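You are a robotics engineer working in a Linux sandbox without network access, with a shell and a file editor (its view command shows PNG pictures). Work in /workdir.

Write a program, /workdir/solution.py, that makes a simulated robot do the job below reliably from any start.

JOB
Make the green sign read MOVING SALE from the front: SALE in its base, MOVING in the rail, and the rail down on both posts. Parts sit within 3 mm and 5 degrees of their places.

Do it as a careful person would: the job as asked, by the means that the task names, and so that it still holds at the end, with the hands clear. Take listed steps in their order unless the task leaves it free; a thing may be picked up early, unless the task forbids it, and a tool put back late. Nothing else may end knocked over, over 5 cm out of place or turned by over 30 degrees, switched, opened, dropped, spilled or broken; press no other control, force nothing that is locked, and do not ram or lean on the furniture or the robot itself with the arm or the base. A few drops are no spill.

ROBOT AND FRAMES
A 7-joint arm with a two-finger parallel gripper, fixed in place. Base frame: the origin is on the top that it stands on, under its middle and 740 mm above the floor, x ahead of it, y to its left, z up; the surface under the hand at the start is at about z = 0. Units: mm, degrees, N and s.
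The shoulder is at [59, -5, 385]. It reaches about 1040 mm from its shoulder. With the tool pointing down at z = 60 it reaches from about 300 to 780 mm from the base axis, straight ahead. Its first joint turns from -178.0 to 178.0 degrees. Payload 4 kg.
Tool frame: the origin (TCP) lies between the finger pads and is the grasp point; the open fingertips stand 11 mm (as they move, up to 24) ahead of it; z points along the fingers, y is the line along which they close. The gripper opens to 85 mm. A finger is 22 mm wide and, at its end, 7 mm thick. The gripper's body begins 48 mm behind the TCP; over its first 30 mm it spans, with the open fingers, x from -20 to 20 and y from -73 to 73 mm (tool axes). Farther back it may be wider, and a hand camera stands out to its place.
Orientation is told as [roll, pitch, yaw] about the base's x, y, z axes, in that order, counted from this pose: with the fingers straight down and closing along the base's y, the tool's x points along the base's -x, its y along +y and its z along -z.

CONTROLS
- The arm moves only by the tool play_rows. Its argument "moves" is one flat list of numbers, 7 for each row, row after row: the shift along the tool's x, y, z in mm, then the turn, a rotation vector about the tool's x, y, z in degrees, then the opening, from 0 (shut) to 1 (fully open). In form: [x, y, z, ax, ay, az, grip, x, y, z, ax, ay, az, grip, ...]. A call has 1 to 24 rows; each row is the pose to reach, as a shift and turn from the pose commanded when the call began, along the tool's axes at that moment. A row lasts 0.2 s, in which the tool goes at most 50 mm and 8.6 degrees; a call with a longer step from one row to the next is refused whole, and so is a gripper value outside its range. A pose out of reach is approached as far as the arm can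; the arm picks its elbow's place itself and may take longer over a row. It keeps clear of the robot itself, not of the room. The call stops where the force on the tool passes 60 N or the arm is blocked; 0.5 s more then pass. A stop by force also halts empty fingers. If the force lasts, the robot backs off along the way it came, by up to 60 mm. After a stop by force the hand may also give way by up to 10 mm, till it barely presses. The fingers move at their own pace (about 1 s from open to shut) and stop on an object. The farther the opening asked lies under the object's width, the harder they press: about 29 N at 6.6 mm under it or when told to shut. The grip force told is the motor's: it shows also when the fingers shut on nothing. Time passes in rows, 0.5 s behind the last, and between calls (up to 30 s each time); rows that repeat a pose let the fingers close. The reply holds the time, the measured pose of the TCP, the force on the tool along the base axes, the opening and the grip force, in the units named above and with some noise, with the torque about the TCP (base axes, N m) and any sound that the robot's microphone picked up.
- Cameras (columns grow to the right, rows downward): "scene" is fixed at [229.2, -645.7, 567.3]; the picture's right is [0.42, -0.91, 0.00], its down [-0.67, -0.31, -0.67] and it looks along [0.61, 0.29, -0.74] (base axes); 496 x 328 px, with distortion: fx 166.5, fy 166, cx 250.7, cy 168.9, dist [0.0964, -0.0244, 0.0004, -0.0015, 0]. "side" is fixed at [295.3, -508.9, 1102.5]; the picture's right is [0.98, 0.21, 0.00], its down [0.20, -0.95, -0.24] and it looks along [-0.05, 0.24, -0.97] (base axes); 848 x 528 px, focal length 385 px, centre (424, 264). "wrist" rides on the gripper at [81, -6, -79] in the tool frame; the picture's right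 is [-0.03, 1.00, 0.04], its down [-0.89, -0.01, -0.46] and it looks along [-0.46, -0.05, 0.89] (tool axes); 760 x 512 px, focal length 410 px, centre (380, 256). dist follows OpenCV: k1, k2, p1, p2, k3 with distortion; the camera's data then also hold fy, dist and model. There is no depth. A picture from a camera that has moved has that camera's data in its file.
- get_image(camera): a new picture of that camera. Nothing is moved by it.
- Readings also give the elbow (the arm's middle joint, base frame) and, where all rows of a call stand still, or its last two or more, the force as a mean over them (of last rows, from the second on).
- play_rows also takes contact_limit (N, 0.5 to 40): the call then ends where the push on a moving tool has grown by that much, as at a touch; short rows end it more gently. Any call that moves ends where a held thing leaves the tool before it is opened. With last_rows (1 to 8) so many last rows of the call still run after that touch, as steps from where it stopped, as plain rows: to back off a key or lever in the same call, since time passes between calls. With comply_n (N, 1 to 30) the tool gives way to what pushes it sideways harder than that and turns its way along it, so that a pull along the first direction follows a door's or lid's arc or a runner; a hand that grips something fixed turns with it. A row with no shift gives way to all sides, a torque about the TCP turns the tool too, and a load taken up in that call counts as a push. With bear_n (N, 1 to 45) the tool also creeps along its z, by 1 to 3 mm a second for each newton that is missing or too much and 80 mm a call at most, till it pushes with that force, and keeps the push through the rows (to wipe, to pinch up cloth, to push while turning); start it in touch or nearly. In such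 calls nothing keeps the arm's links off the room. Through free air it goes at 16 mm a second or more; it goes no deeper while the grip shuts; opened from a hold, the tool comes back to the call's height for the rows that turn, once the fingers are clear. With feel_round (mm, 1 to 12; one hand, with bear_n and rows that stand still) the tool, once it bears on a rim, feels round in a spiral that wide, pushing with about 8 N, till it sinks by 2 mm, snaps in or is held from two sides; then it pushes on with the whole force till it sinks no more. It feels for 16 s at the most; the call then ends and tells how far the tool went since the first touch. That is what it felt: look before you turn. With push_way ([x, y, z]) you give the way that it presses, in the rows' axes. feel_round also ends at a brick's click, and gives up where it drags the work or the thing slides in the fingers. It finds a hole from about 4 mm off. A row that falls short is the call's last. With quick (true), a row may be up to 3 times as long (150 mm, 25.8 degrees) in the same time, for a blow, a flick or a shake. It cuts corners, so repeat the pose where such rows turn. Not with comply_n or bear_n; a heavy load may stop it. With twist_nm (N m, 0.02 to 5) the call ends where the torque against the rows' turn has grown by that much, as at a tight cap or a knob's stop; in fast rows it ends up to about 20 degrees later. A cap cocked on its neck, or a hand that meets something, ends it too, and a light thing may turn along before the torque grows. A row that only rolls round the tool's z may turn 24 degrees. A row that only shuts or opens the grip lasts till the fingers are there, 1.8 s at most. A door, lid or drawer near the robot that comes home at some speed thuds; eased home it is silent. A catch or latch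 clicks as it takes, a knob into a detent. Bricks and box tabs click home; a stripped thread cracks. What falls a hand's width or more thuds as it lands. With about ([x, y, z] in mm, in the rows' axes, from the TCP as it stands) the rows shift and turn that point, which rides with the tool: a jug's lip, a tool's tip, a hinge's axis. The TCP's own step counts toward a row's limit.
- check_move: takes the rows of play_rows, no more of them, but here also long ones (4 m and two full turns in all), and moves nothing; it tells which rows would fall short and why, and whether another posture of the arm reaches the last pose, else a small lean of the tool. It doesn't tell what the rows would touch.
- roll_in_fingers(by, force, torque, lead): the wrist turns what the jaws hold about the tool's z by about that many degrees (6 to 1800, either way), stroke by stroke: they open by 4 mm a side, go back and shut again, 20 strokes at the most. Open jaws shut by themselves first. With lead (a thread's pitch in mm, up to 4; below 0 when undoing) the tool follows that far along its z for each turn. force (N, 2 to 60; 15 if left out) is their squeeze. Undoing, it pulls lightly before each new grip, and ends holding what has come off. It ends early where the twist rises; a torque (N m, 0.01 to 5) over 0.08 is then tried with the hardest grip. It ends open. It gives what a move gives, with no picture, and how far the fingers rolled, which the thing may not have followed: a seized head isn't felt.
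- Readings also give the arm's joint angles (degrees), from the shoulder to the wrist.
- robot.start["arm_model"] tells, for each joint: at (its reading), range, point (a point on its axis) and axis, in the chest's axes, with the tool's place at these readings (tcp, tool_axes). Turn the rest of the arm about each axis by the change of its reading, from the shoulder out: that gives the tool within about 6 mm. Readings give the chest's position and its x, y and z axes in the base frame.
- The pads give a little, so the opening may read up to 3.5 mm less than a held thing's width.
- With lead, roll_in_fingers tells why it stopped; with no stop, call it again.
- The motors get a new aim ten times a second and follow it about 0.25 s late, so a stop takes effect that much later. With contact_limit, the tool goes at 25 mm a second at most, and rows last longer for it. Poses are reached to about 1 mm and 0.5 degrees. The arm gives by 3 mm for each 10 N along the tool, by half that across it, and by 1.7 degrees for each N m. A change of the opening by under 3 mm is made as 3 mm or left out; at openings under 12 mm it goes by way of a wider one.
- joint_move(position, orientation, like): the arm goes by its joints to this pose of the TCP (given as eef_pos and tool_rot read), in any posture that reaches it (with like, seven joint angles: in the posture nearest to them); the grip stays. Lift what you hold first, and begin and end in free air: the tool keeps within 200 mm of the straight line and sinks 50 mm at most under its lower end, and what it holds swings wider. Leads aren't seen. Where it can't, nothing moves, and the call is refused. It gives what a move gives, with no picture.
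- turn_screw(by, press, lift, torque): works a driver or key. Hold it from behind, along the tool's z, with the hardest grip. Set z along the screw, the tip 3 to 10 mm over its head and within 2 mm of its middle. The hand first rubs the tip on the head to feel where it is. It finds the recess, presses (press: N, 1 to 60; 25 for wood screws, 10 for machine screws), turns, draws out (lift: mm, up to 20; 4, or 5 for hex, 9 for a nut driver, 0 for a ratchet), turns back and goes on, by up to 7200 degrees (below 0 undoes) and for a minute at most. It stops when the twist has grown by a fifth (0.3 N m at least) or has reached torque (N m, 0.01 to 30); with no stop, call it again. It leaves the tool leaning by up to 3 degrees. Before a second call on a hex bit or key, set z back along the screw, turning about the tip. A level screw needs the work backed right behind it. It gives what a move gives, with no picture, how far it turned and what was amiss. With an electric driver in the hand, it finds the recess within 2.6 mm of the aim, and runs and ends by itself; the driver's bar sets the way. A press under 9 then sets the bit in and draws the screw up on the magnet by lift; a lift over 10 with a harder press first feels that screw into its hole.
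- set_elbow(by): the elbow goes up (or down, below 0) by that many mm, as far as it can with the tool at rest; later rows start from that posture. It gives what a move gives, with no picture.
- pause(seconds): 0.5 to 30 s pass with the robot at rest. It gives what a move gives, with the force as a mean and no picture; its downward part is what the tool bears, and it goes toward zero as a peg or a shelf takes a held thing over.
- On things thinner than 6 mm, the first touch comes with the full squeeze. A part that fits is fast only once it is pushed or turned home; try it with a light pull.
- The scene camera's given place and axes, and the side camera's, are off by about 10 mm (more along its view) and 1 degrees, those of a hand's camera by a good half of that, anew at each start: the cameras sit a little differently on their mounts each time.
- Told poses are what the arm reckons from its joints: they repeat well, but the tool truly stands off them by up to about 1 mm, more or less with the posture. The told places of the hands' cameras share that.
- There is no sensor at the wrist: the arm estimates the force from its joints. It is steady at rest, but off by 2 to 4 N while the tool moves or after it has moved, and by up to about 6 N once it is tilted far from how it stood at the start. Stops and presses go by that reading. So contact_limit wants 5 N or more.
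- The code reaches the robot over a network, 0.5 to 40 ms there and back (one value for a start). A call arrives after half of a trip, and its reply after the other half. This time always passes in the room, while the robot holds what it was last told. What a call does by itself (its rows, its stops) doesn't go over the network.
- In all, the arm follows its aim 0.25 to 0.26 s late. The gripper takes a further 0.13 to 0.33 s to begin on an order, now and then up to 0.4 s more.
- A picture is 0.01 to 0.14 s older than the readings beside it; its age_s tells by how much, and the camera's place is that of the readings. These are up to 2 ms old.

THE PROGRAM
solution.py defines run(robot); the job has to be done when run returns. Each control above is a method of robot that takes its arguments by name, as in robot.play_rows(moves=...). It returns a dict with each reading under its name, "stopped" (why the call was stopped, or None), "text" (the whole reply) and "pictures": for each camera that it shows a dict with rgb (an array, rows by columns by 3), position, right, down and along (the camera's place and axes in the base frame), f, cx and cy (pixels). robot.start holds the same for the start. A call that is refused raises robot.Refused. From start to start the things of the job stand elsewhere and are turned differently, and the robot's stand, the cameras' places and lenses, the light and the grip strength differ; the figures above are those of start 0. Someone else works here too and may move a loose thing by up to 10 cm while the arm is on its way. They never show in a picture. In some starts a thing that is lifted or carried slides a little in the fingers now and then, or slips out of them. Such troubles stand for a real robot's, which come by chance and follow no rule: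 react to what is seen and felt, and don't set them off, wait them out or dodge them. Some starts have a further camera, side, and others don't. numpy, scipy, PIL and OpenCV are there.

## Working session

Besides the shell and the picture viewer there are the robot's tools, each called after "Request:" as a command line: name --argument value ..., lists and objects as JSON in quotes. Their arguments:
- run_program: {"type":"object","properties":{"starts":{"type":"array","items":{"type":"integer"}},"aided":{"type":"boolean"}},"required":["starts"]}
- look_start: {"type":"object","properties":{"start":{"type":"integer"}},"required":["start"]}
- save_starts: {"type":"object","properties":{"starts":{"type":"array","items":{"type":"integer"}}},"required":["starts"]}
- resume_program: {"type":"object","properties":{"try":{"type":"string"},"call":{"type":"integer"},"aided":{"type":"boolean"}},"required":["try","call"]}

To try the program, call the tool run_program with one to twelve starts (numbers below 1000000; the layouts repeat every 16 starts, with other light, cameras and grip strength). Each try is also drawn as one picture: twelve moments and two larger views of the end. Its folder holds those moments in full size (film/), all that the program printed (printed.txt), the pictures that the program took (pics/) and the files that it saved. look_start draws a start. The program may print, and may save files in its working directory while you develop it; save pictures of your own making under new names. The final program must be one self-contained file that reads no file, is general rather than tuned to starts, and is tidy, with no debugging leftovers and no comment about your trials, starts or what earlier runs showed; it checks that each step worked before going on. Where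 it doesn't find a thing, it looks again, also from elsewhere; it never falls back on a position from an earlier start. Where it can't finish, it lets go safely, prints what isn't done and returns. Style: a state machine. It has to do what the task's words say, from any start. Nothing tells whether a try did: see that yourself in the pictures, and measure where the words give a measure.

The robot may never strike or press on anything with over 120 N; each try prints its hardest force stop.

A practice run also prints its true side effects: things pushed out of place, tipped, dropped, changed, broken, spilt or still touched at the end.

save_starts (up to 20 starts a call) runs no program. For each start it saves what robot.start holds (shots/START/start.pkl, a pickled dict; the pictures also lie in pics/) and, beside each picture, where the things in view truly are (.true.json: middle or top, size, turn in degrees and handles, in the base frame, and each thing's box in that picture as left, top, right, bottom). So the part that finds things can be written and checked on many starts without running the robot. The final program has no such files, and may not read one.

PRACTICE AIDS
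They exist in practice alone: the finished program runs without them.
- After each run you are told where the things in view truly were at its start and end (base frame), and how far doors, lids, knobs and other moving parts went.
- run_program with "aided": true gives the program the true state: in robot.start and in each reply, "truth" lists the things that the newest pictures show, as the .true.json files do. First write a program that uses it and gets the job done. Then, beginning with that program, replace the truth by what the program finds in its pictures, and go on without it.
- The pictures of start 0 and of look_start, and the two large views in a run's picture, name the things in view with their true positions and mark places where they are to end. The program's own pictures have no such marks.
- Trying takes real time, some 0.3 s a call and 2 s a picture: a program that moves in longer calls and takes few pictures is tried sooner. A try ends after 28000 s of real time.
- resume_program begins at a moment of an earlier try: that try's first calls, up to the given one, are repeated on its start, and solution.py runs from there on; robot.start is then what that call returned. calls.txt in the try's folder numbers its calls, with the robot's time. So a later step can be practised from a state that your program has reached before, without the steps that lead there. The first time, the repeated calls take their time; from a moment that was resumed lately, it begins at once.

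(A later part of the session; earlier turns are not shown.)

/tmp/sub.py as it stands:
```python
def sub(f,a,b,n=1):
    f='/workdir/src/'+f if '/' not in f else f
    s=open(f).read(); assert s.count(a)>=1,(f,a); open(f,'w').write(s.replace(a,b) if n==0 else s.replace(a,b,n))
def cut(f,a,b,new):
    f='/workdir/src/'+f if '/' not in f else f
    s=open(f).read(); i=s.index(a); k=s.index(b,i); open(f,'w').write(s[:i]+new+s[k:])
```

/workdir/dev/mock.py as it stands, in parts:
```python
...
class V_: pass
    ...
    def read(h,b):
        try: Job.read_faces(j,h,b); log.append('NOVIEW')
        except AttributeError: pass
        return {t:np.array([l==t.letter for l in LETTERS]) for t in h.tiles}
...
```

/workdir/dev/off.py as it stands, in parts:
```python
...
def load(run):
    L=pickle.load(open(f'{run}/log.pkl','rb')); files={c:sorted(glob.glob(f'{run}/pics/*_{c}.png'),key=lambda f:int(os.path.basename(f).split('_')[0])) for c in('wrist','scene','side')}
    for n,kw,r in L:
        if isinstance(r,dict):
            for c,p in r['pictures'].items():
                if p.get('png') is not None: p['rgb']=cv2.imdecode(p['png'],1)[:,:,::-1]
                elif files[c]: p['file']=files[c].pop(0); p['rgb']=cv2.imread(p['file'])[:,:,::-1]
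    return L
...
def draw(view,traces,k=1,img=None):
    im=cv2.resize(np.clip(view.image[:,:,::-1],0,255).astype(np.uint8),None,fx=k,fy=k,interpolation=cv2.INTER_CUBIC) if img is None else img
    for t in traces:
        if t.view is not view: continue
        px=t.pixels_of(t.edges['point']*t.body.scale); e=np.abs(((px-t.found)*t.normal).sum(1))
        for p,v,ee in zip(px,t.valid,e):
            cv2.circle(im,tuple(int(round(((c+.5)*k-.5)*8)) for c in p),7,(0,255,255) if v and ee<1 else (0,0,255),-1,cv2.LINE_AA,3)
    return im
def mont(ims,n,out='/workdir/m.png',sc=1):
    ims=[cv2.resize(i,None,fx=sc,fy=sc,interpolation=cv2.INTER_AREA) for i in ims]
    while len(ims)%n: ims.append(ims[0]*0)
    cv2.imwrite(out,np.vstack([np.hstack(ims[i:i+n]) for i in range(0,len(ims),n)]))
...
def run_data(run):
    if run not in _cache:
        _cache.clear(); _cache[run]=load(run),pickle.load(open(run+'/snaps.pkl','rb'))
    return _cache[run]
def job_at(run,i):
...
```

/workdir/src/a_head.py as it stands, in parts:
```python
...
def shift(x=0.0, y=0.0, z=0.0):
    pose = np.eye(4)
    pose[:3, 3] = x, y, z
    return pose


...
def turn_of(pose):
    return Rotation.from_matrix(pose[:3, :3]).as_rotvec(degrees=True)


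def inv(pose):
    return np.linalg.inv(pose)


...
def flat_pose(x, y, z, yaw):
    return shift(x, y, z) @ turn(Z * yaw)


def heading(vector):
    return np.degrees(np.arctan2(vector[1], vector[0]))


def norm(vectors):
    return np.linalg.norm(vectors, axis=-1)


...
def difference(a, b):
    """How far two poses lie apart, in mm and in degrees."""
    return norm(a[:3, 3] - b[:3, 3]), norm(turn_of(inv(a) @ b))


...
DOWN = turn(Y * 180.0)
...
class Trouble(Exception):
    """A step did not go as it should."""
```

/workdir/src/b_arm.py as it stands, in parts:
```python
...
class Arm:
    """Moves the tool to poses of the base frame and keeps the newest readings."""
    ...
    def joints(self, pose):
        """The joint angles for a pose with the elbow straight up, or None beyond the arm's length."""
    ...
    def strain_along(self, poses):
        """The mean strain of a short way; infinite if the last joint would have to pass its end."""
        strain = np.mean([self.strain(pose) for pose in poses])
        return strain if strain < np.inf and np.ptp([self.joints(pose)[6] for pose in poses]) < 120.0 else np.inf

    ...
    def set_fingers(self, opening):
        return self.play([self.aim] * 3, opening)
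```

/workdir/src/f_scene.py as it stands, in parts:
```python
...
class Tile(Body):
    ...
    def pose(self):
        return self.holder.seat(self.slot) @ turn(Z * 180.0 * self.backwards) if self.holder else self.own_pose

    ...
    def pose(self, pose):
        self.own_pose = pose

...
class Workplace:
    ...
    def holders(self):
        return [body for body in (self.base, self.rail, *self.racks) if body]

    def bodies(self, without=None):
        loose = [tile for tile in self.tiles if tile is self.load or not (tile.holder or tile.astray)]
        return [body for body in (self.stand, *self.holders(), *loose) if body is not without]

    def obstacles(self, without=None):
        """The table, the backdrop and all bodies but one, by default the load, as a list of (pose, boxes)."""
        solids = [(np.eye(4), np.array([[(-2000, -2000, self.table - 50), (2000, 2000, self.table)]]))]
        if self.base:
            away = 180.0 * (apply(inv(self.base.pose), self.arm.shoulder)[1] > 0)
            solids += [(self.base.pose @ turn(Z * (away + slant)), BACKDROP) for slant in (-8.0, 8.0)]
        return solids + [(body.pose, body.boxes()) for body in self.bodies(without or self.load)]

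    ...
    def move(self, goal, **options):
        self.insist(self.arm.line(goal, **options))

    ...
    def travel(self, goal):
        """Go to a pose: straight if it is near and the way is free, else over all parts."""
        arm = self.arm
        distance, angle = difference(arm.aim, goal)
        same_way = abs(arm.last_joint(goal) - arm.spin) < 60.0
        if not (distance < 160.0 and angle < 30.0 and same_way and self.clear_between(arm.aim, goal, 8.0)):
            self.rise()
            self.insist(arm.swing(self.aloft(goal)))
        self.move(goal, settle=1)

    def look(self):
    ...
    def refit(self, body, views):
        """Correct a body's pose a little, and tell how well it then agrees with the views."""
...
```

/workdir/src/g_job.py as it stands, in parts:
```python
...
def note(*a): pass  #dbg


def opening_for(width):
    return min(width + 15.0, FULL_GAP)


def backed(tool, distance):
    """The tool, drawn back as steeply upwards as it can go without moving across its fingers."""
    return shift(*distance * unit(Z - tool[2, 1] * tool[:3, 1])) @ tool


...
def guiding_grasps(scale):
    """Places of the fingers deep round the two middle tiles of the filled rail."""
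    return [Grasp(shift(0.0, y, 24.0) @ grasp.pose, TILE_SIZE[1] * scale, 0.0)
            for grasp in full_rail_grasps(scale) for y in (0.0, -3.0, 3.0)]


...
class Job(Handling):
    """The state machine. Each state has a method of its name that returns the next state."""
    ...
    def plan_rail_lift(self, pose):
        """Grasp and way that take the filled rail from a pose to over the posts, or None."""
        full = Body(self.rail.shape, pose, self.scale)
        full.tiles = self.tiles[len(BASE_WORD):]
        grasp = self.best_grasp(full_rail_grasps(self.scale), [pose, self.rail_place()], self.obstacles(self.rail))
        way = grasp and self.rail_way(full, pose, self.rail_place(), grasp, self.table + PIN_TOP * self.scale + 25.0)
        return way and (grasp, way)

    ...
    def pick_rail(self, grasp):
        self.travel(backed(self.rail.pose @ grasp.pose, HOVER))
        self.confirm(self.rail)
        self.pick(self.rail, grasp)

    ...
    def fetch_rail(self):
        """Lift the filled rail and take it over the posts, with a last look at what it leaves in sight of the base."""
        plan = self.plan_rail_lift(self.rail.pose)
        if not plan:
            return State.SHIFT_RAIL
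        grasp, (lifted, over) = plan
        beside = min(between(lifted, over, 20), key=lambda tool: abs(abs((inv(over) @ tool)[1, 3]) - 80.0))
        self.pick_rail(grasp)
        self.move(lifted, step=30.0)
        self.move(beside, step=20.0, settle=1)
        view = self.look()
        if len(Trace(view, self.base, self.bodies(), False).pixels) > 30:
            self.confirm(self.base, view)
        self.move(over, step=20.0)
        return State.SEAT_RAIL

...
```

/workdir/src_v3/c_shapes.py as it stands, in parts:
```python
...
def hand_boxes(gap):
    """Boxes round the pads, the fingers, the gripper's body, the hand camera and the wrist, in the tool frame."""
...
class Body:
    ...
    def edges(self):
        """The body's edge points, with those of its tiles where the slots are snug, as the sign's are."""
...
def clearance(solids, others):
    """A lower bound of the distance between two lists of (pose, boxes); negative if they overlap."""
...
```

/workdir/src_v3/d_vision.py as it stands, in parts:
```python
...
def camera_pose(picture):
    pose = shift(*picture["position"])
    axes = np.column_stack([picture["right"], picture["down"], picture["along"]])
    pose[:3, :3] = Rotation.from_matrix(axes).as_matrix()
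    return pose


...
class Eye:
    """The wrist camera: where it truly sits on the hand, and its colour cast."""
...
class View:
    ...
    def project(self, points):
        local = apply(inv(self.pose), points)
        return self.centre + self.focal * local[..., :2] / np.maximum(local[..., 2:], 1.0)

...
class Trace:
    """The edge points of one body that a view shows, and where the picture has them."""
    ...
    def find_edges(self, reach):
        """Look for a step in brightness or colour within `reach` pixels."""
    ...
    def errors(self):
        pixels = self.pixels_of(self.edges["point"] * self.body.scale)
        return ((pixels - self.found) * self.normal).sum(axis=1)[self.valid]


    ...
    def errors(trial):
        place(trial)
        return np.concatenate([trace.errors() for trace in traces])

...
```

```bash
cd /workdir && grep -h 'picked' runs/01[89]*/notes.txt | awk '{print $3, $NF}' | sort -n | head -30 | tr '\n' ';'; cat > /tmp/t43.py <<'EOF'
exec(open('/workdir/dev/off.py').read())
out=[]
for run in sys.argv[2:]:
    N=open(run+'/notes.txt').read().split('\n')
    L,S=run_data(run)
    for k,l in enumerate(N):
        if ' refit ' in l:
            w=l.split(); i=int(w[0])
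            if i not in S: continue
            j,v=job_at(run,i)
            c=[b for b in j.holders() if b.shape.size[0]==float(w[2])]
            b=min(c,key=lambda b:norm(v.project(b.pose[:3,3][None])[0]-v.centre)+norm(b.pose[:2,3]-v.tool[:2,3]))
            q=j.refit(b,[v]); res=[]
            p0=b.pose
            for dx in (0,8,16):
                b.pose=p0@shift(dx)
                qq=j.refit(b,[v]) if dx else q
                t=Trace(v,b,j.bodies(),False).find_edges(2)
                good=np.zeros(len(t.pixels),bool); good[t.valid]=np.abs(t.errors())<1.3
                cr=np.abs(t.edges['along'][:,0])<0.5
                res+=[qq,cr.sum(),good[cr].mean() if cr.any() else 1]
            out.append((run,i,float(w[2]),S[i]['caller'][-3:],max(float(w[3]),float(w[4])),res))
pickle.dump(out,open(sys.argv[1],'wb'))
EOF
(python3 /tmp/t43.py /tmp/c1.pkl runs/022_start6[0-4] runs/019_start4[2-6] & python3 /tmp/t43.py /tmp/c2.pkl runs/022_start6[5-9] runs/019_start4[7-9] runs/019_start5[01]; wait); cat > /tmp/t44.py <<'EOF'
import pickle,numpy as np
np.set_printoptions(precision=2, suppress=True, linewidth=170)
O=pickle.load(open('/tmp/c1.pkl','rb'))+pickle.load(open('/tmp/c2.pkl','rb'))
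O=[o for o in O if abs(o[4]-o[5][0])<0.05]
print()
for sz in ((132,198),(420,),(430,)):
    R=np.array([o[5] for o in O if o[2] in sz]); print(sz,len(R))
    for n,c in (('q',0),('ncross',1),('cross',2),('q8',3),('cross8',5),('q16',6),('cross16',8)):
        print('  ',n,np.percentile(R[:,c],[0,1,3,10,50,90,97,99,100]))
for o in sorted(O,key=lambda o:o[5][2])[:12]: print(o[:4],np.array(o[5]))
EOF
python3 /tmp/t44.py
```

```text
0.32 33.6;0.43 32.8;0.44 33.6;0.45 32.4;0.45 48.4;0.49 33.7;0.49 48.4;0.50 32.8;0.52 11.6;0.53 31.4;0.53 34.0;0.54 31.2;0.55 33.6;0.55 33.6;0.56 11.6;0.56 32.3;0.57 33.6;0.58 32.3;0.58 32.5;0.60 32.4;0.60 33.5;0.61 11.6;0.61 11.7;0.61 12.0;0.62 31.7;0.63 11.2;0.63 11.6;0.64 11.1;0.65 12.0;0.65 12.1;
(132, 198) 302
   q [0.46 0.81 0.88 0.95 1.   1.   1.   1.   1.  ]
   ncross [ 5.   6.   6.   6.  14.  18.9 22.  22.  22. ]
   cross [0.   0.78 0.86 0.95 1.   1.   1.   1.   1.  ]
   q8 [0.52 0.58 0.61 0.64 0.81 0.91 0.98 0.99 1.  ]
   cross8 [0.   0.   0.   0.   0.17 0.5  0.89 1.   1.  ]
   q16 [0.45 0.49 0.51 0.55 0.74 0.84 0.87 0.91 0.93]
   cross16 [0.   0.   0.   0.   0.06 0.19 0.28 0.35 0.45]
(420,) 343
   q [0.7  0.74 0.76 0.8  0.94 0.98 1.   1.   1.  ]
   ncross [  3.   3.   6.   9.  32. 117. 119. 119. 165.]
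   cross [0.5  0.51 0.62 0.75 0.94 1.   1.   1.   1.  ]
   q8 [0.54 0.56 0.58 0.62 0.77 0.85 0.88 0.89 0.92]
   cross8 [0.   0.   0.   0.   0.28 0.46 0.55 0.91 0.97]
   q16 [0.42 0.45 0.47 0.53 0.7  0.78 0.82 0.86 0.88]
   cross16 [0.   0.   0.   0.06 0.19 0.35 0.44 0.51 0.62]
(430,) 232
   q [0.   0.   0.45 0.68 0.92 0.99 1.   1.   1.  ]
   ncross [ 0.    0.    2.79  5.1  36.5  65.   71.07 83.69 87.  ]
   cross [0.3  0.5  0.58 0.77 0.96 1.   1.   1.   1.  ]
   q8 [0.   0.   0.38 0.52 0.76 0.87 0.92 0.94 0.98]
   cross8 [0.   0.   0.   0.   0.3  0.58 1.   1.   1.  ]
   q16 [0.   0.   0.28 0.44 0.67 0.79 0.85 0.92 0.94]
   cross16 [0.   0.   0.   0.   0.2  0.41 0.6  1.   1.  ]
('runs/022_start60', 46, 198.0, ['run', 'fetch_tile', 'confirm']) [0.46 7.   0.   0.58 7.   1.   0.46 7.   0.  ]
('runs/019_start50', 80, 430.0, ['run', 'seat_tile', 'carry_over']) [ 0.81 20.    0.3   0.65 25.    0.    0.58 18.    0.  ]
('runs/019_start49', 138, 430.0, ['run', 'seat_tile', 'carry_over']) [ 0.78 24.    0.38  0.75 21.    0.33  0.74 13.    0.31]
('runs/022_start64', 107, 430.0, ['run', 'seat_tile', 'carry_over']) [ 0.87 12.    0.5   0.79 20.    0.25  0.71 22.    0.23]
('runs/019_start43', 196, 420.0, ['run', 'seat_tile', 'carry_over']) [ 0.95  6.    0.5   0.84 21.    0.33  0.63 43.    0.23]
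('runs/022_start66', 127, 430.0, ['run', 'seat_tile', 'carry_over']) [ 0.95  6.    0.5   0.9   3.    0.33  0.8  15.    0.4 ]
('runs/022_start66', 303, 420.0, ['run', 'seat_tile', 'carry_over']) [ 0.92  6.    0.5   0.83  8.    0.25  0.77 24.    0.46]
('runs/019_start48', 196, 420.0, ['run', 'seat_tile', 'carry_over']) [ 0.9  12.    0.5   0.76 12.    0.    0.7  16.    0.19]
('runs/019_start50', 126, 430.0, ['run', 'seat_tile', 'carry_over']) [ 0.94  6.    0.5   0.88  6.    0.5   0.73 13.    0.08]
('runs/019_start50', 260, 420.0, ['run', 'seat_tile', 'carry_over']) [ 0.94  6.    0.5   0.87  6.    0.33  0.69 14.    0.07]
('runs/022_start64', 219, 420.0, ['run', 'seat_tile', 'carry_over']) [ 0.9  15.    0.53  0.8  20.    0.1   0.72 26.    0.19]
('runs/019_start42', 471, 420.0, ['run', 'seat_tile', 'carry_over']) [ 0.88 13.    0.54  0.81 14.    0.07  0.75 19.    0.26]
```

```bash
cd /workdir && awk '$1<=75' runs/022_start60/notes.txt | cut -c1-170; cat > /tmp/t45.py <<'EOF'
exec(open('/workdir/dev/off.py').read())
j,v=job_at('runs/022_start60',46)
ts=[Trace(v,b,j.bodies(),False).find_edges(4) for b in j.holders()]
for b in j.racks: print(b.pose[:3,3],heading(b.pose[:,0]))
mont([draw(v,ts)],1)
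EOF
python3 /tmp/t45.py
```

```text
0 SURVEY 0.0
20   rack 3 0.956 (np.float32(0.64576966), np.float64(338.0), np.float64(304.0), np.float64(132.0))
20   rack 3 0.615 (np.float32(0.5490085), np.float64(806.0), np.float64(-212.0), np.float64(129.0))
20   rack 2 0.861 (np.float32(0.6670427), np.float64(666.0), np.float64(-292.0), np.float64(159.0))
20   rack 2 0.787 (np.float32(0.58738875), np.float64(222.0), np.float64(240.0), np.float64(147.0))
20 FIND_FRONT 33.5
27 front [0.   0.52] 0.933 -6.97 [ 77.64  -3.02 -77.69] 421.5
27 READ_LETTERS 54.1
31   refit 132.0 1.00 1.00 [-1.93  1.1   0.02] [-0.   -0.   -0.15]
31   read [('E', 0.97), ('V', 0.98)]
35   refit 198.0 0.81 0.81 [-0.46  0.36 -0.05] [-0.    0.    0.15]
35   read [('I', 0.99), ('S', 0.97), ('N', 0.96)]
39   refit 198.0 1.00 1.00 [0.57 0.8  0.09] [-0.   -0.   -0.01]
39   read [('M', 0.96), ('A', 0.98), ('G', 0.96)]
41   refit 132.0 1.00 1.00 [0.27 0.66 0.01] [-0.   -0.    0.09]
41   read [('O', 0.97), ('L', 0.98)]
41 CHOOSE 80.6
41 FETCH_TILE 80.6
41 TILE S 11.19 1.252 [-12.08  78.36   0.    31.09  10.61  58.99 137.88] lean 15.001
46   refit 198.0 0.45 0.46 [-0.    0.01  0.01] [-0.    0.    0.14]
51   picked [-1.7  -0.28 -0.  ] [ 0.04 -0.01  0.22] y 0.06 11.1
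53 SEAT_TILE 101.3
58   load [0. 0. 0.] 11.1
58   refit 430.0 0.89 0.89 [0.38 0.03 0.07] [ 0.    0.   -0.01]
60   lower 0 0 [-0.67 -0.33  0.09] [-2.48 -2.33  7.2 ] False
64   refit 430.0 0.97 0.97 [-0.22 -0.44  0.08] [ 0.    0.01 -0.21]
64   seated 1.0
64 CHOOSE 123.6
64 FETCH_TILE 123.6
64 TILE A 11.19 0.358 [ 47.38  46.83   0.   113.93   0.    19.25 -96.39] lean 0.001
68   refit 198.0 1.00 1.00 [ 0.27 -0.61  0.02] [ 0.    0.   -0.04]
73   picked [-0.36 -0.12  0.  ] [-0.02 -0.02  0.31] y -0.03 11.1
75 SEAT_TILE 138.7
[337.93 302.18  -6.96] 130.9968797722584
[ 805.85 -210.66   -7.08] 130.35006289816764
[ 665.93 -292.48   -7.09] 160.26003130354644
[220.12 240.28  -7.03] 145.93663951165786
```

View /workdir/m.png

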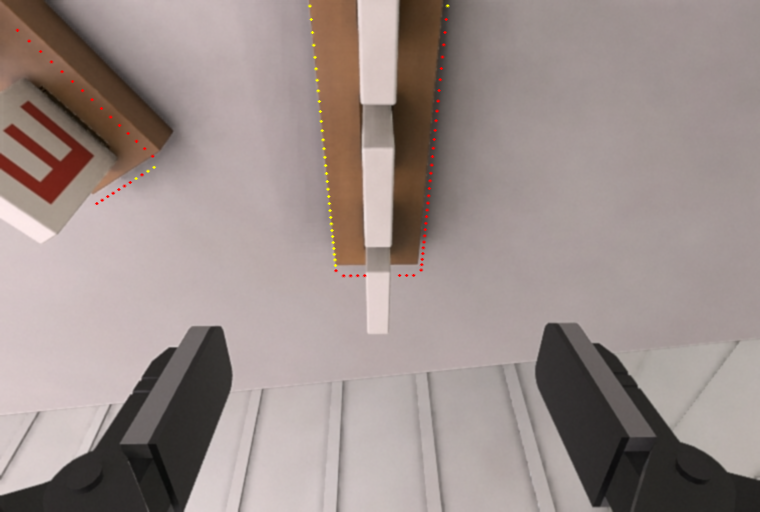

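```bash
cd /workdir && cat > /tmp/t46.py <<'EOF'
exec(open('/workdir/dev/off.py').read())
L,S=run_data('runs/022_start60')
j,v=job_at('runs/022_start60',46)
for i in range(42,52):
    n,kw,r=L[i]; print(i,n,np.reshape(kw['moves'],(-1,7))[[0,-1]].round(1).tolist()+[len(kw['moves'])//7] if 'moves' in kw else '',r.get('time_s'),r.get('eef_pos'),r.get('tool_rot'),r.get('joint angles'),[p.get('age_s') for p in r['pictures'].values()])
print(v.tool[:3,3],Rotation.from_matrix((v.tool@DOWN)[:3,:3]).as_euler('xyz',degrees=True)); print(L[46][2]['text'])
EOF
python3 /tmp/t46.py
```

```text
42 play_rows [[0.0, 0.0, -37.8, 0.0, -0.0, 0.0, 1.0], [0.0, 0.0, -37.8, 0.0, -0.0, 0.0, 1.0], 1] 81.5 [224.0, 287.8, 178.1] [-0.1, -0.1, -143.8] [62.1, 25.6, 2.8, 126.1, -2.7, 28.4, -21.0] []
43 joint_move  86.1 [573.9, 202.7, 178.4] [7.4, -1.5, -93.2] [23.6, 42.7, -0.6, 88.9, 7.5, 42.8, 57.6] []
44 joint_move  91.0 [804.9, -209.4, 180.6] [-0.1, -15.0, -49.9] [-12.8, 71.1, -3.1, 26.7, 12.8, 70.8, 139.2] []
45 play_rows [[10.2, -0.0, 38.1, -0.0, -0.0, 0.0, 1.0], [10.2, -0.0, 38.1, 0.0, -0.0, 0.0, 1.0], 2] 91.9 [804.7, -208.8, 140.1] [-0.1, -14.9, -49.9] [-12.3, 73.1, -0.9, 29.5, 11.0, 66.0, 138.8] []
46 get_image  None None None None [0.13]
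47 play_rows [[-0.0, 0.0, -0.0, -0.0, -0.0, -0.0, 0.3], [-0.0, 0.0, -0.0, -0.0, -0.0, -0.0, 0.3], 3] 94.0 [804.6, -209.2, 141.4] [0.0, -15.1, -49.5] [-12.4, 72.7, -1.0, 30.3, 11.1, 65.4, 139.1] []
48 play_rows [[9.6, -0.0, 35.7, -0.0, -0.0, -0.1, 0.3], [9.6, -0.0, 35.7, -0.0, -0.0, -0.1, 0.3], 1] 94.8 [807.0, -209.4, 108.7] [0.2, -15.5, -49.6] [-12.3, 74.9, -0.9, 31.4, 11.4, 61.6, 138.3] []
49 play_rows [[1.2, 0.0, 4.6, 0.0, -0.0, 0.0, 0.3], [9.8, -0.0, 36.7, 0.0, -0.0, 0.0, 0.3], 8] 96.9 [804.2, -209.0, 65.8] [0.0, -15.1, -49.5] [-12.3, 78.3, -0.8, 31.4, 11.6, 58.7, 137.7] []
50 play_rows [[0.0, 0.0, 0.0, -0.0, -0.0, -0.0, 0.0], [0.0, 0.0, 0.0, -0.0, -0.0, -0.0, 0.0], 3] 98.6 [804.3, -208.9, 65.9] [0.0, -15.1, -49.5] [-12.3, 78.2, -0.8, 31.4, 11.6, 58.7, 137.7] []
51 get_image  None None None None [0.11]
[ 804.73 -209.01  139.3 ] [ -0.11 -14.86 -49.86]
taken
```

```bash
cd /workdir && cat > /tmp/t47.py <<'EOF'
exec(open('/workdir/dev/off.py').read())
D=[]
for run in sorted(glob.glob('runs/02[23]_*')+glob.glob('runs/019_*')):
    L=pickle.load(open(run+'/log.pkl','rb'))
    class R: start=L[0][2]
    a=Arm(R); e=Eye(a)
    N={int(l.split()[0]):l for l in reversed(open(run+'/notes.txt').read().split('\n')) if ' refit' in l}
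    for i,(n,kw,r) in enumerate(L):
        if not isinstance(r,dict): continue
        if n=='get_image':
            t=camera_pose(r['pictures']['wrist'])@inv(e.told_mount); D.append((*difference(t,a.pose),run,i,a.reading['joint angles'][3],N.get(i,'')))
        else: a.reading=r
A=np.array([d[:2] for d in D]); print(len(A),np.percentile(A,[50,80,90,95,99,100],axis=0).T)
for d in sorted(D,reverse=True)[:25]: print('%.2f %.2f'%d[:2],*d[2:])
EOF
python3 /tmp/t47.py
```

```text
2518 [[0.37 0.51 0.58 0.64 0.79 1.04]
 [0.11 0.16 0.18 0.2  0.24 0.3 ]]
1.04 0.15 runs/019_start50 91 63.2 91   refit 132.0 1.00 1.00 [-0.04 -0.2   0.04] [ 0.   -0.    0.13]
0.93 0.14 runs/019_start44 111 97.0 111   refit 430.0 0.90 0.91 [ 0.18  0.09 -0.14] [ 0.01 -0.01  0.04]
0.93 0.05 runs/022_start69 65 101.6 65   refit 430.0 0.96 0.96 [ 0.56  0.49 -0.15] [ 0.   -0.   -0.06]
0.91 0.21 runs/022_start62 26 127.8 
0.89 0.09 runs/022_start61 127 139.3 
0.88 0.16 runs/019_start44 149 131.4 149   refit 420.0 0.92 0.92 [-0.24 -0.43 -0.02] [ 0.   -0.   -0.24]
0.85 0.18 runs/019_start44 4 99.1 
0.84 0.22 runs/023_start5 56 103.1 
0.84 0.04 runs/023_start3 188 100.1 
0.84 0.07 runs/019_start51 93 85.0 93   refit 132.0 1.00 1.00 [-0.23 -0.13 -0.1 ] [ 0.   -0.    0.01]
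0.83 0.09 runs/019_start51 212 87.1 
0.83 0.06 runs/022_start60 46 29.5 46   refit 198.0 0.45 0.46 [-0.    0.01  0.01] [-0.    0.    0.14]
0.83 0.10 runs/019_start44 304 119.1 304   refit 420.0 0.85 0.86 [ 0.71 -0.87 -0.13] [ 0.01  0.   -0.05]
0.82 0.13 runs/023_start5 68 93.8 
0.82 0.17 runs/019_start44 239 109.0 239   refit 420.0 0.99 0.98 [ 1.03  0.39 -0.03] [0.   0.   0.07]
0.82 0.15 runs/019_start44 20 93.6 
0.82 0.19 runs/019_start44 262 103.6 262   refit 420.0 0.98 0.98 [ 0.59  0.38 -0.04] [-0.    0.    0.04]
0.81 0.15 runs/019_start44 105 97.1 105   refit 430.0 0.77 0.78 [ 0.93  0.08 -0.  ] [ 0. -0. -0.]
0.81 0.20 runs/019_start44 280 127.3 280   refit 420.0 0.95 0.95 [ 0.12  0.84 -0.02] [ 0.02  0.   -0.14]
0.80 0.09 runs/022_start65 7 98.2 
0.80 0.13 runs/019_start44 216 99.2 216   refit 420.0 0.96 0.96 [ 1.   -0.43 -0.04] [ 0.   -0.   -0.18]
0.80 0.11 runs/023_start3 164 127.3 164   refit 430.0 0.95 0.96 [0.06 0.67 0.1 ] [0.   0.   0.04]
0.80 0.17 runs/019_start44 66 109.3 66   refit 430.0 0.90 0.90 [ 0.05 -0.83 -0.09] [ 0.01 -0.   -0.21]
0.79 0.09 runs/019_start44 178 126.9 178   refit 420.0 0.96 0.96 [ 1.5  -0.02 -0.08] [ 0.   -0.    0.11]
0.79 0.16 runs/023_start5 315 103.1 
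```

```bash
cd /workdir && cat > /tmp/e3.py <<'EOF'
exec(open('/tmp/sub.py').read())
sub('f_scene.py','        self.move(goal, settle=1)\n','        self.move(goal, settle=3)\n')
sub('f_scene.py','"""Go to a pose: straight if it is near and the way is free, else over all parts."""','"""Go to a pose and come to rest: straight if it is near and the way is free, else over all parts."""')
sub('g_job.py','self.move(beside, step=20.0, settle=1)','self.move(beside, step=20.0, settle=3)')
EOF
python3 /tmp/e3.py; cat > dev/nearbase.py <<'EOF'

import random
_fetch0=Job.fetch_rail
def _fetch_rail(self):
    Job.fetch_rail=_fetch0
    grasp,_=self.plan_rail_lift(self.rail.pose)
    rel=(inv(self.base.pose)@self.rail.pose)[:3,3]
    gap=random.uniform(1.5,9)
    spot=self.base.pose@flat_pose(np.clip(rel[0],-60,60),np.sign(rel[1])*(67*self.scale+gap),0,random.uniform(-0.3,0.3))
    self.pick_rail(grasp)
    self.move(shift(z=10)@self.arm.aim,step=10.0)
    note('DROP',gap,rel)
    self.move(shift(z=25)@spot@inv(self.grip),step=10.0,settle=2)
    self.arm.set_fingers(46.0); self.arm.set_fingers(0.0)
    raise Trouble('test drop')
Job.fetch_rail=_fetch_rail
PATIENCE=1200
EOF
./build.sh dev/nearbase.py
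```

```text
1843 solution.py
```

Request:
run_program --starts '[61,62,64,67,68,5]' --aided true

```text
start 61: the program ran to its end; ended at 884 s after 471 calls; force stops 0; side effects: none; picture: runs/024_start61/film.png
truly, at the start (base frame, mm): sign rail middle [184.0, 200.0, 7.0], turned -92.0 degrees; letter tile middle [393.0, -108.0, 43.0], turned 84.0 degrees; letter tile middle [464.0, 572.0, 43.0], turned 102.0 degrees; letter tile middle [218.0, 638.0, 43.0], turned 72.0 degrees; letter tile middle [262.0, -123.0, 43.0], turned 68.0 degrees; letter tile middle [478.0, 508.0, 43.0], turned 102.0 degrees; letter tile middle [197.0, 576.0, 43.0], turned 72.0 degrees; letter tile middle [289.0, -64.0, 43.0], turned 65.0 degrees; letter tile middle [386.0, -173.0, 43.0], turned 84.0 degrees; letter tile middle [401.0, -43.0, 43.0], turned 84.0 degrees; letter tile middle [450.0, 636.0, 43.0], turned -81.0 degrees; sign base middle [317.0, 254.0, 65.0], turned -93.0 degrees; tile rack middle [393.0, -108.0, 7.0], turned -96.0 degrees; tile rack middle [275.0, -93.0, 7.0], turned -115.0 degrees
truly, at the end (base frame, mm): sign rail middle [316.0, 255.0, 110.0], turned -93.0 degrees; letter tile middle [321.0, 338.0, 50.0], turned -93.0 degrees; letter tile middle [318.0, 282.0, 50.0], turned -93.0 degrees; letter tile middle [316.0, 226.0, 50.0], turned -93.0 degrees; letter tile middle [312.0, 172.0, 50.0], turned -93.0 degrees; letter tile middle [324.0, 394.0, 146.0], turned -93.0 degrees; letter tile middle [321.0, 338.0, 146.0], turned -93.0 degrees; letter tile middle [318.0, 283.0, 146.0], turned -94.0 degrees; letter tile middle [315.0, 228.0, 146.0], turned -92.0 degrees; letter tile middle [312.0, 172.0, 146.0],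 turned -93.0 degrees; letter tile middle [310.0, 117.0, 146.0], turned -93.0 degrees; sign base middle [317.0, 254.0, 65.0], turned -93.0 degrees
FETCH_RAIL: test drop
The sign reads MOVING SALE.
real 921 s cpu 88 s

start 62: the program ran to its end; ended at 736 s after 406 calls; force stops 0; side effects: none; picture: runs/024_start62/film.png
truly, at the start (base frame, mm): sign rail middle [211.0, 211.0, 2.0], turned -96.0 degrees; letter tile middle [389.0, -296.0, 35.0], turned 76.0 degrees; letter tile middle [402.0, 471.0, 35.0], turned 109.0 degrees; letter tile middle [310.0, 447.0, 35.0], turned -104.0 degrees; letter tile middle [201.0, -241.0, 35.0], turned -129.0 degrees; letter tile middle [424.0, 414.0, 35.0], turned 111.0 degrees; letter tile middle [292.0, 389.0, 35.0], turned 73.0 degrees; letter tile middle [240.0, -194.0, 35.0], turned 49.0 degrees; letter tile middle [374.0, -355.0, 35.0], turned 76.0 degrees; letter tile middle [404.0, -236.0, 35.0], turned 76.0 degrees; letter tile middle [380.0, 528.0, 35.0], turned 111.0 degrees; tile rack middle [301.0, 418.0, 2.0], turned -107.0 degrees; tile rack middle [402.0, 471.0, 2.0], turned -69.0 degrees
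truly, at the end (base frame, mm): sign rail middle [269.0, 187.0, 13.0], turned -102.0 degrees; letter tile middle [340.0, 190.0, 43.0], turned -102.0 degrees; letter tile middle [329.0, 139.0, 43.0], turned -102.0 degrees; letter tile middle [319.0, 89.0, 43.0], turned -101.0 degrees; letter tile middle [308.0, 38.0, 43.0], turned -102.0 degrees; letter tile middle [295.0, 311.0, 53.0], turned -102.0 degrees; letter tile middle [284.0, 260.0, 50.0], turned -102.0 degrees; letter tile middle [275.0, 210.0, 47.0], turned -101.0 degrees; letter tile middle [264.0, 159.0, 45.0], turned -102.0 degrees; letter tile middle [253.0, 109.0, 42.0], turned -102.0 degrees; letter tile middle [243.0, 58.0, 39.0], turned -102.0 degrees; tile rack middle [301.0, 418.0, 2.0], turned -107.0 degrees; sign base middle [324.0, 114.0, 56.0], turned -102.0 degrees; tile rack middle [402.0, 471.0, 2.0], turned -69.0 degrees
FETCH_RAIL: test drop
FREE_RAIL: the rail cannot be gripped
FREE_RAIL: the rail cannot be gripped
FREE_RAIL: the rail cannot be gripped
Not done: the rail on the posts
real 774 s cpu 68 s

start 64: the program ran to its end; ended at 677 s after 377 calls; force stops 0; side effects: none; picture: runs/024_start64/film.png
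truly, at the start (base frame, mm): sign rail middle [200.0, -349.0, 11.0], turned -87.0 degrees; letter tile middle [472.0, -619.0, 46.0], turned -89.0 degrees; letter tile middle [442.0, 70.0, 46.0], turned 134.0 degrees; letter tile middle [308.0, 41.0, 46.0], turned 87.0 degrees; letter tile middle [298.0, -687.0, 46.0], turned 67.0 degrees; letter tile middle [487.0, 23.0, 46.0], turned 134.0 degrees; letter tile middle [304.0, -24.0, 46.0], turned 87.0 degrees; letter tile middle [323.0, -627.0, 46.0], turned -116.0 degrees; letter tile middle [476.0, -685.0, 46.0], turned 93.0 degrees; letter tile middle [469.0, -554.0, 46.0], turned 97.0 degrees; letter tile middle [397.0, 117.0, 46.0], turned 134.0 degrees; sign base middle [348.0, -312.0, 69.0], turned -92.0 degrees
truly, at the end (base frame, mm): sign rail middle [277.0, -354.0, 11.0], turned -92.0 degrees; letter tile middle [352.0, -228.0, 54.0], turned -92.0 degrees; letter tile middle [349.0, -284.0, 54.0], turned -92.0 degrees; letter tile middle [346.0, -340.0, 54.0], turned -92.0 degrees; letter tile middle [344.0, -395.0, 54.0], turned -92.0 degrees; letter tile middle [282.0, -216.0, 47.0], turned -93.0 degrees; letter tile middle [280.0, -271.0, 46.0], turned -92.0 degrees; letter tile middle [278.0, -326.0, 46.0], turned -93.0 degrees; letter tile middle [275.0, -381.0, 46.0], turned -92.0 degrees; letter tile middle [273.0, -437.0, 46.0], turned -92.0 degrees; letter tile middle [271.0, -493.0, 47.0], turned -92.0 degrees; sign base middle [348.0, -312.0, 69.0], turned -92.0 degrees; tile rack middle [310.0, -657.0, 11.0], turned -112.0 degrees; tile rack middle [472.0, -619.0, 11.0], turned -87.0 degrees
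FETCH_RAIL: test drop
FREE_RAIL: the rail cannot be gripped
FREE_RAIL: the rail cannot be gripped
FREE_RAIL: the rail cannot be gripped
Not done: the rail on the posts
real 712 s cpu 69 s

start 67: the program ran to its end; ended at 735 s after 404 calls; force stops 0; side effects: none; picture: runs/024_start67/film.png
truly, at the start (base frame, mm): sign rail middle [298.0, 8.0, 9.0], turned -141.0 degrees; letter tile middle [197.0, -362.0, 44.0], turned 9.0 degrees; letter tile middle [651.0, -9.0, 44.0], turned 43.0 degrees; letter tile middle [622.0, 198.0, 44.0], turned 38.0 degrees; letter tile middle [61.0, -248.0, 44.0], turned 1.0 degrees; letter tile middle [605.0, -52.0, 44.0], turned 43.0 degrees; letter tile middle [572.0, 159.0, 44.0], turned 41.0 degrees; letter tile middle [124.0, -247.0, 44.0], turned 1.0 degrees; letter tile middle [135.0, -372.0, 44.0], turned 9.0 degrees; letter tile middle [259.0, -352.0, 44.0], turned 5.0 degrees; letter tile middle [697.0, 33.0, 44.0], turned 43.0 degrees; tile rack middle [597.0, 179.0, 9.0], turned -142.0 degrees; sign base middle [363.0, -100.0, 65.0], turned -132.0 degrees; tile rack middle [651.0, -9.0, 9.0], turned -137.0 degrees
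truly, at the end (base frame, mm): sign rail middle [355.0, -11.0, 9.0], turned -132.0 degrees; letter tile middle [417.0, -41.0, 51.0], turned -132.0 degrees; letter tile middle [381.0, -81.0, 51.0], turned -132.0 degrees; letter tile middle [346.0, -120.0, 51.0], turned -132.0 degrees; letter tile middle [310.0, -159.0, 51.0], turned -132.0 degrees; letter tile middle [445.0, 87.0, 44.0], turned -132.0 degrees; letter tile middle [409.0, 48.0, 44.0], turned -132.0 degrees; letter tile middle [373.0, 9.0, 44.0], turned -133.0 degrees; letter tile middle [337.0, -30.0, 44.0], turned -132.0 degrees; letter tile middle [301.0, -70.0, 44.0], turned -132.0 degrees; letter tile middle [265.0, -110.0, 44.0], turned -132.0 degrees; sign base middle [363.0, -100.0, 65.0], turned -132.0 degrees; tile rack middle [597.0, 179.0, 9.0], turned -142.0 degrees; tile rack middle [651.0, -9.0, 9.0], turned -137.0 degrees; tile rack middle [92.0, -248.0, 9.0], turned -179.0 degrees
FETCH_RAIL: test drop
FREE_RAIL: the rail cannot be gripped
FREE_RAIL: the rail cannot be gripped
FREE_RAIL: the rail cannot be gripped
Not done: the rail on the posts
real 783 s cpu 72 s

start 68: the program ran to its end; ended at 1514 s after 741 calls; force stops 0; side effects: none; picture: runs/024_start68/film.png
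truly, at the start (base frame, mm): sign rail middle [326.0, -59.0, 6.0], turned -45.0 degrees; letter tile middle [769.0, -141.0, 40.0], turned 155.0 degrees; letter tile middle [323.0, 312.0, 40.0], turned 147.0 degrees; letter tile middle [143.0, 250.0, 40.0], turned 180.0 degrees; letter tile middle [573.0, -267.0, 40.0], turned 119.0 degrees; letter tile middle [377.0, 278.0, 40.0], turned 147.0 degrees; letter tile middle [207.0, 249.0, 40.0], turned 180.0 degrees; letter tile middle [543.0, -211.0, 40.0], turned 119.0 degrees; letter tile middle [829.0, -163.0, 40.0], turned 159.0 degrees; letter tile middle [710.0, -119.0, 40.0], turned 159.0 degrees; letter tile middle [270.0, 346.0, 40.0], turned 147.0 degrees; tile rack middle [558.0, -239.0, 6.0], turned -61.0 degrees; sign base middle [408.0, 46.0, 62.0], turned -45.0 degrees; tile rack middle [769.0, -141.0, 6.0], turned -21.0 degrees
truly, at the end (base frame, mm): sign rail middle [380.0, -65.0, 17.0], turned -40.0 degrees; letter tile middle [350.0, 103.0, 48.0], turned -45.0 degrees; letter tile middle [389.0, 65.0, 48.0], turned -45.0 degrees; letter tile middle [427.0, 27.0, 48.0], turned -45.0 degrees; letter tile middle [465.0, -10.0, 48.0], turned -45.0 degrees; letter tile middle [277.0, 23.0, 44.0], turned -40.0 degrees; letter tile middle [318.0, -11.0, 47.0], turned -40.0 degrees; letter tile middle [359.0, -46.0, 50.0], turned -42.0 degrees; letter tile middle [400.0, -80.0, 53.0], turned -39.0 degrees; letter tile middle [441.0, -115.0, 56.0], turned -40.0 degrees; letter tile middle [482.0, -150.0, 59.0], turned -40.0 degrees
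FETCH_RAIL: test drop
Not done: the rail on the posts
real 1509 s cpu 228 s

start 5: the program ran to its end; ended at 711 s after 383 calls; force stops 0; side effects: none; picture: runs/024_start5/film.png
truly, at the start (base frame, mm): sign rail middle [380.0, 240.0, 8.0], turned 60.0 degrees; letter tile middle [313.0, -268.0, 43.0], turned 71.0 degrees; letter tile middle [731.0, 278.0, 43.0], turned 86.0 degrees; letter tile middle [630.0, 387.0, 43.0], turned 90.0 degrees; letter tile middle [221.0, -188.0, 43.0], turned 48.0 degrees; letter tile middle [726.0, 213.0, 43.0], turned 86.0 degrees; letter tile middle [629.0, 322.0, 43.0], turned 90.0 degrees; letter tile middle [264.0, -140.0, 43.0], turned -136.0 degrees; letter tile middle [292.0, -329.0, 43.0], turned 71.0 degrees; letter tile middle [335.0, -206.0, 43.0], turned -109.0 degrees; letter tile middle [735.0, 343.0, 43.0], turned 86.0 degrees; sign base middle [461.0, 37.0, 65.0], turned -129.0 degrees; tile rack middle [630.0, 355.0, 8.0], turned -90.0 degrees
truly, at the end (base frame, mm): sign rail middle [446.0, 126.0, 8.0], turned 51.0 degrees; letter tile middle [513.0, 101.0, 51.0], turned -129.0 degrees; letter tile middle [478.0, 58.0, 51.0], turned -129.0 degrees; letter tile middle [444.0, 15.0, 51.0], turned -129.0 degrees; letter tile middle [409.0, -28.0, 51.0], turned -129.0 degrees; letter tile middle [534.0, 233.0, 43.0], turned -129.0 degrees; letter tile middle [499.0, 190.0, 43.0], turned -129.0 degrees; letter tile middle [464.0, 147.0, 43.0], turned -129.0 degrees; letter tile middle [429.0, 104.0, 43.0], turned -129.0 degrees; letter tile middle [394.0, 61.0, 43.0], turned -129.0 degrees; letter tile middle [359.0, 19.0, 43.0], turned -129.0 degrees; sign base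 middle [461.0, 37.0, 65.0], turned -129.0 degrees; tile rack middle [630.0, 355.0, 8.0], turned -90.0 degrees; tile rack middle [243.0, -164.0, 8.0], turned -132.0 degrees; tile rack middle [731.0, 278.0, 8.0], turned -94.0 degrees
FETCH_RAIL: test drop
FREE_RAIL: the rail cannot be gripped
FREE_RAIL: the rail cannot be gripped
FREE_RAIL: the rail cannot be gripped
Not done: the rail on the posts
real 764 s cpu 72 s
```

```bash
cd /workdir && for s in 61 68; do echo == $s; grep -A200 DROP runs/024_start$s/notes.txt | grep -v -E 'relocate 1|read' | head -60 | cut -c1-150; done; cat > /tmp/t48.py <<'EOF'
exec(open('/workdir/dev/off.py').read())
for s in (64,67,5,62):
    run=f'runs/024_start{s}'; L,S=run_data(run); j,v=job_at(run,max(S)); rail=j.rail
    rel=inv(j.base.pose)@rail.pose; aside=rel[1,3]; print(s,rel[:3,3],turn_of(rel),'gap',abs(aside)-67*j.scale)
    away=shift(*j.base.pose[:3, 1] * (np.copysign(105.0, aside) - aside))
    for g in guiding_grasps(j.scale):
        print('  ',[(round(j.arm.strain_along([backed(p@g.pose,d) for d in (0,25,75)]),1),[round(clearance([(backed(p@g.pose,d),hand_boxes(opening_for(g.width))) for d in (0,25,75)],[o]),1) for o in j.obstacles(rail)[3:5]],j.arm.joints(p@g.pose)[[3,6]].round().tolist()) for p in (rail.pose,away@rail.pose)])
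EOF
python3 /tmp/t48.py | sed 's/np.float64//g'
```

```text
== 61
370 DROP 7.262 [ -40.11 -109.71   -0.19]
373 TROUBLE test drop
373 RECOVER 688.3
396   relocate 430.0 [0.85 0.85] (np.float64(0.7320100231139752), np.float64(0.06573014273886806))
396   relocate 420.0 [0.77 0.77 0.65 0.76 0.65 0.28 0.39 0.41 0.41] (np.float64(0.6161028738553357), np.float64(0.18777955915680114))
396 CHOOSE 723.5
396 INSPECT 723.5
399   refit 430.0 0.85 0.85 [-0.34 -0.05 -0.06] [ 0.01 -0.01  0.01]
401   refit 420.0 0.79 0.79 [-0.04 -0.04 -0.38] [ 0.01 -0.   -0.02]
401 FETCH_RAIL 750.4
401 SHIFT_RAIL 750.4
401 FREE_RAIL 750.4
404   refit 420.0 0.81 0.81 [-0.13 -0.08 -0.08] [ 0.01  0.   -0.04]
409 RECOVER 765.0
432   relocate 430.0 [0.88 0.88] (np.float64(0.737677418248132), np.float64(0.0423358659763288))
432   relocate 420.0 [0.76 0.76 0.65 0.75 0.63 0.24 0.39 0.35 0.4 ] (np.float64(1.837100609121492), np.float64(2.663008709679393))
432 CHOOSE 799.1
432 INSPECT 799.1
435   refit 430.0 0.88 0.88 [-0.58  0.12  0.02] [ 0.01 -0.    0.07]
437   refit 420.0 0.78 0.78 [-0.23  0.17 -0.06] [0.   0.   0.03]
437 FETCH_RAIL 826.6
440   refit 420.0 0.88 0.88 [ 0.14 -0.32 -0.13] [ 0.    0.   -0.05]
445   picked [ 0.41  0.17 -0.03] [ 0.03 -0.02 -0.05] y 0.09 33.5
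449   refit 430.0 0.85 0.85 [-0.02  0.11 -0.  ] [0.01 0.   0.18]
450 SEAT_RAIL 845.2
452   lower 0 0 [-0.09 -0.26 -0.25] [ 0.94 -0.75  5.4 ] False
455 INSPECT 856.2
458       >> REFUSED joint_move it found no way there; nothing moved
466   refit 430.0 0.70 0.70 [-0.58 -0.18 -0.12] [-0.    0.   -0.24]
471   refit 420.0 0.82 0.82 [-0.7  -0.34  0.08] [ 0.    0.   -0.22]
== 68
346 DROP 2.208 [  95.36 -131.97   -0.06]
349 TROUBLE test drop
349 RECOVER 645.9
373   relocate 430.0 [0.84 0.84] (np.float64(0.2308703590202383), np.float64(0.08871351750584285))
373   relocate 420.0 [0.45 0.45 0.67 0.76 0.66 0.32 0.28 0.29 0.21] (np.float64(10.307760164117306), np.float64(3.1069675378069763))
373 CHOOSE 685.8
373 INSPECT 685.8
377   refit 430.0 0.81 0.81 [ 0.19 -0.15  0.04] [ 0.   0.  -0.1]
379   refit 420.0 0.80 0.80 [0.44 0.   0.05] [0.01 0.   0.02]
379 FETCH_RAIL 716.3
379 SHIFT_RAIL 716.3
379 FREE_RAIL 716.3
382   refit 420.0 0.89 0.89 [ 0.16 -0.08  0.05] [ 0.   -0.   -0.06]
387 RECOVER 731.8
411   relocate 430.0 [0.84 0.84] (np.float64(0.20325323214013621), np.float64(0.11650602264916501))
411   relocate 420.0 [0.36 0.36 0.69 0.77 0.67 0.34 0.33 0.33 0.14] (np.float64(6.59917332609828), np.float64(4.900475349835423))
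411 CHOOSE 768.2
411 INSPECT 768.2
415   refit 430.0 0.76 0.76 [ 0.14 -0.09 -0.16] [ 0.01  0.   -0.04]
419   refit 420.0 0.74 0.74 [ 0.41 -0.02 -0.06] [ 0.01  0.   -0.08]
419 FETCH_RAIL 799.7
419 SHIFT_RAIL 799.7
419 FREE_RAIL 799.7
424   refit 420.0 0.83 0.83 [-0.18 -0.26 -0.09] [ 0.01  0.   -0.03]
429 RECOVER 823.5
453   relocate 430.0 [0.84 0.84] (np.float64(0.3785414056675448), np.float64(0.033941612132890396))
453   relocate 420.0 [0.39 0.38 0.69 0.79 0.69 0.3  0.22 0.25 0.15] (np.float64(6.387786118041086), np.float64(0.17169611984136715))
453 CHOOSE 863.3
453 INSPECT 863.3
457   refit 430.0 0.75 0.75 [ 0.23  0.04 -0.05] [ 0.01  0.   -0.07]
461   refit 420.0 0.68 0.68 [ 0.41  0.17 -0.29] [ 0.01  0.01 -0.1 ]
461 FETCH_RAIL 897.4
461 SHIFT_RAIL 897.4
461 FREE_RAIL 897.4
466   refit 420.0 0.81 0.81 [-0.02 -0.24 -0.09] [0.01 0.   0.03]
471 RECOVER 921.4
495   relocate 430.0 [0.86 0.86] (np.float64(0.263391341609264), np.float64(0.08219729524089892))
495   relocate 420.0 [0.49 0.49 0.65 0.76 0.65 0.37 0.21 0.27 0.25] (np.float64(6.762839342247419), np.float64(0.13156460575878154))
495 CHOOSE 961.0
495 INSPECT 961.0
499   refit 430.0 0.76 0.77 [ 0.35 -0.17 -0.22] [ 0.01  0.   -0.08]
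503   refit 420.0 0.75 0.75 [0.47 0.19 0.08] [ 0.01  0.   -0.08]
503 FETCH_RAIL 994.7
503 SHIFT_RAIL 994.7
503 FREE_RAIL 994.7
506   refit 420.0 0.69 0.68 [-0.3  -0.03  0.2 ] [0. 0. 0.]
511 RECOVER 1008.2
535   relocate 430.0 [0.84 0.84] (np.float64(0.42738548170300134), np.float64(0.035998573469042096))
535   relocate 420.0 [0.37 0.38 0.69 0.79 0.69 0.34 0.29 0.31 0.16] (np.float64(6.812346811840016), np.float64(0.14150828519151737))
535 CHOOSE 1044.0
535 INSPECT 1044.0
539   refit 430.0 0.76 0.76 [ 0.19 -0.24 -0.1 ] [ 0.01  0.01 -0.03]
543   refit 420.0 0.77 0.77 [ 0.47 -0.04 -0.26] [ 0.01  0.   -0.04]
543 FETCH_RAIL 1077.5
543 SHIFT_RAIL 1077.5
543 FREE_RAIL 1077.5
546   refit 420.0 0.82 0.82 [-0.18  0.14  0.13] [-0.01  0.    0.02]
551 RECOVER 1091.2
575   relocate 430.0 [0.83 0.83] (np.float64(0.4848020019091696), np.float64(0.04374297139099386))
575   relocate 420.0 [0.4  0.4  0.7  0.8  0.69 0.34 0.27 0.31 0.15] (np.float64(6.752032330150302), np.float64(0.0651845969805205))
64 [ 45.39 -69.36   0.14] [0.   0.   0.21] gap 3.125728611385739
   [((0.0), [(128.4), (-2.1)], [113.0, 146.0]), ((0.0), [(100.5), (25.1)], [117.0, 150.0])]
   [((0.0), [(125.4), (-0.1)], [114.0, 147.0]), ((0.0), [(100.3), (28.1)], [117.0, 151.0])]
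   [((0.0), [(131.4), (-2.1)], [113.0, 146.0]), ((0.0), [(100.6), (22.1)], [117.0, 150.0])]
   [((0.0), [(113.3), (-2.1)], [113.0, -34.0]), ((0.0), [(111.6), (25.1)], [117.0, -30.0])]
   [((0.0), [(113.1), (-0.1)], [114.0, -33.0]), ((0.0), [(111.5), (28.1)], [117.0, -29.0])]
   [((0.0), [(113.4), (-2.1)], [113.0, -34.0]), ((0.0), [(111.8), (22.1)], [117.0, -30.0])]
67 [-59.52 -65.95   0.33] [-0.01  0.   -0.06] gap 2.4160392663495074
   [(inf, [(124.2), (-1.6)], [135.0, -130.0]), (inf, [(101.7), (27.4)], [141.0, -136.0])]
   [(inf, [(122.0), (-1.6)], [136.0, -131.0]), (inf, [(101.7), (30.4)], [141.0, -136.0])]
   [(inf, [(126.4), (-1.6)], [135.0, -130.0]), (inf, [(101.7), (24.4)], [140.0, -135.0])]
   [(inf, [(130.9), (-1.6)], [135.0, 50.0]), (inf, [(102.0), (27.4)], [141.0, 44.0])]
   [(inf, [(128.7), (-1.6)], [136.0, 49.0]), (inf, [(99.8), (30.4)], [141.0, 44.0])]
   [(inf, [(133.1), (-1.6)], [135.0, 50.0]), (inf, [(104.2), (24.4)], [140.0, 45.0])]
5 [-58.84 -67.71  -0.1 ] [-0.   -0.   -0.13] gap 1.7957510844479287
   [((0.0), [(217.8), (-2.3)], [115.0, 33.0]), ((0.0), [(188.7), (25.4)], [118.0, 28.0])]
   [((0.0), [(215.4), (-1.6)], [115.0, 33.0]), ((0.0), [(186.4), (28.4)], [119.0, 28.0])]
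   [((0.0), [(220.1), (-2.3)], [114.0, 33.0]), ((0.0), [(191.0), (22.4)], [118.0, 29.0])]
   [((0.0), [(225.7), (-2.3)], [115.0, -147.0]), ((0.1), [(196.7), (25.4)], [118.0, -152.0])]
   [((0.0), [(223.4), (-1.6)], [115.0, -147.0]), ((0.1), [(194.4), (28.4)], [119.0, -152.0])]
   [((0.0), [(228.1), (-2.3)], [114.0, -147.0]), ((0.0), [(199.0), (22.4)], [118.0, -151.0])]
62 [-58.65 -67.73   9.84] [0.07 2.83 0.05] gap 5.98005451531629
   [(inf, [(68.0), (7.1)], [141.0, -151.0]), (inf, [(31.5), (28.9)], [145.0, -153.0])]
   [(inf, [(65.0), (7.1)], [141.0, -151.0]), (inf, [(28.5), (31.9)], [145.0, -154.0])]
   [(inf, [(70.9), (7.1)], [140.0, -152.0]), (inf, [(34.4), (25.9)], [144.0, -153.0])]
   [(inf, [(68.0), (7.1)], [141.0, 29.0]), (inf, [(31.5), (28.9)], [145.0, 27.0])]
   [(inf, [(65.0), (7.1)], [141.0, 29.0]), (inf, [(28.5), (31.9)], [145.0, 26.0])]
   [(inf, [(70.9), (7.1)], [140.0, 28.0]), (inf, [(34.4), (25.9)], [144.0, 27.0])]
```

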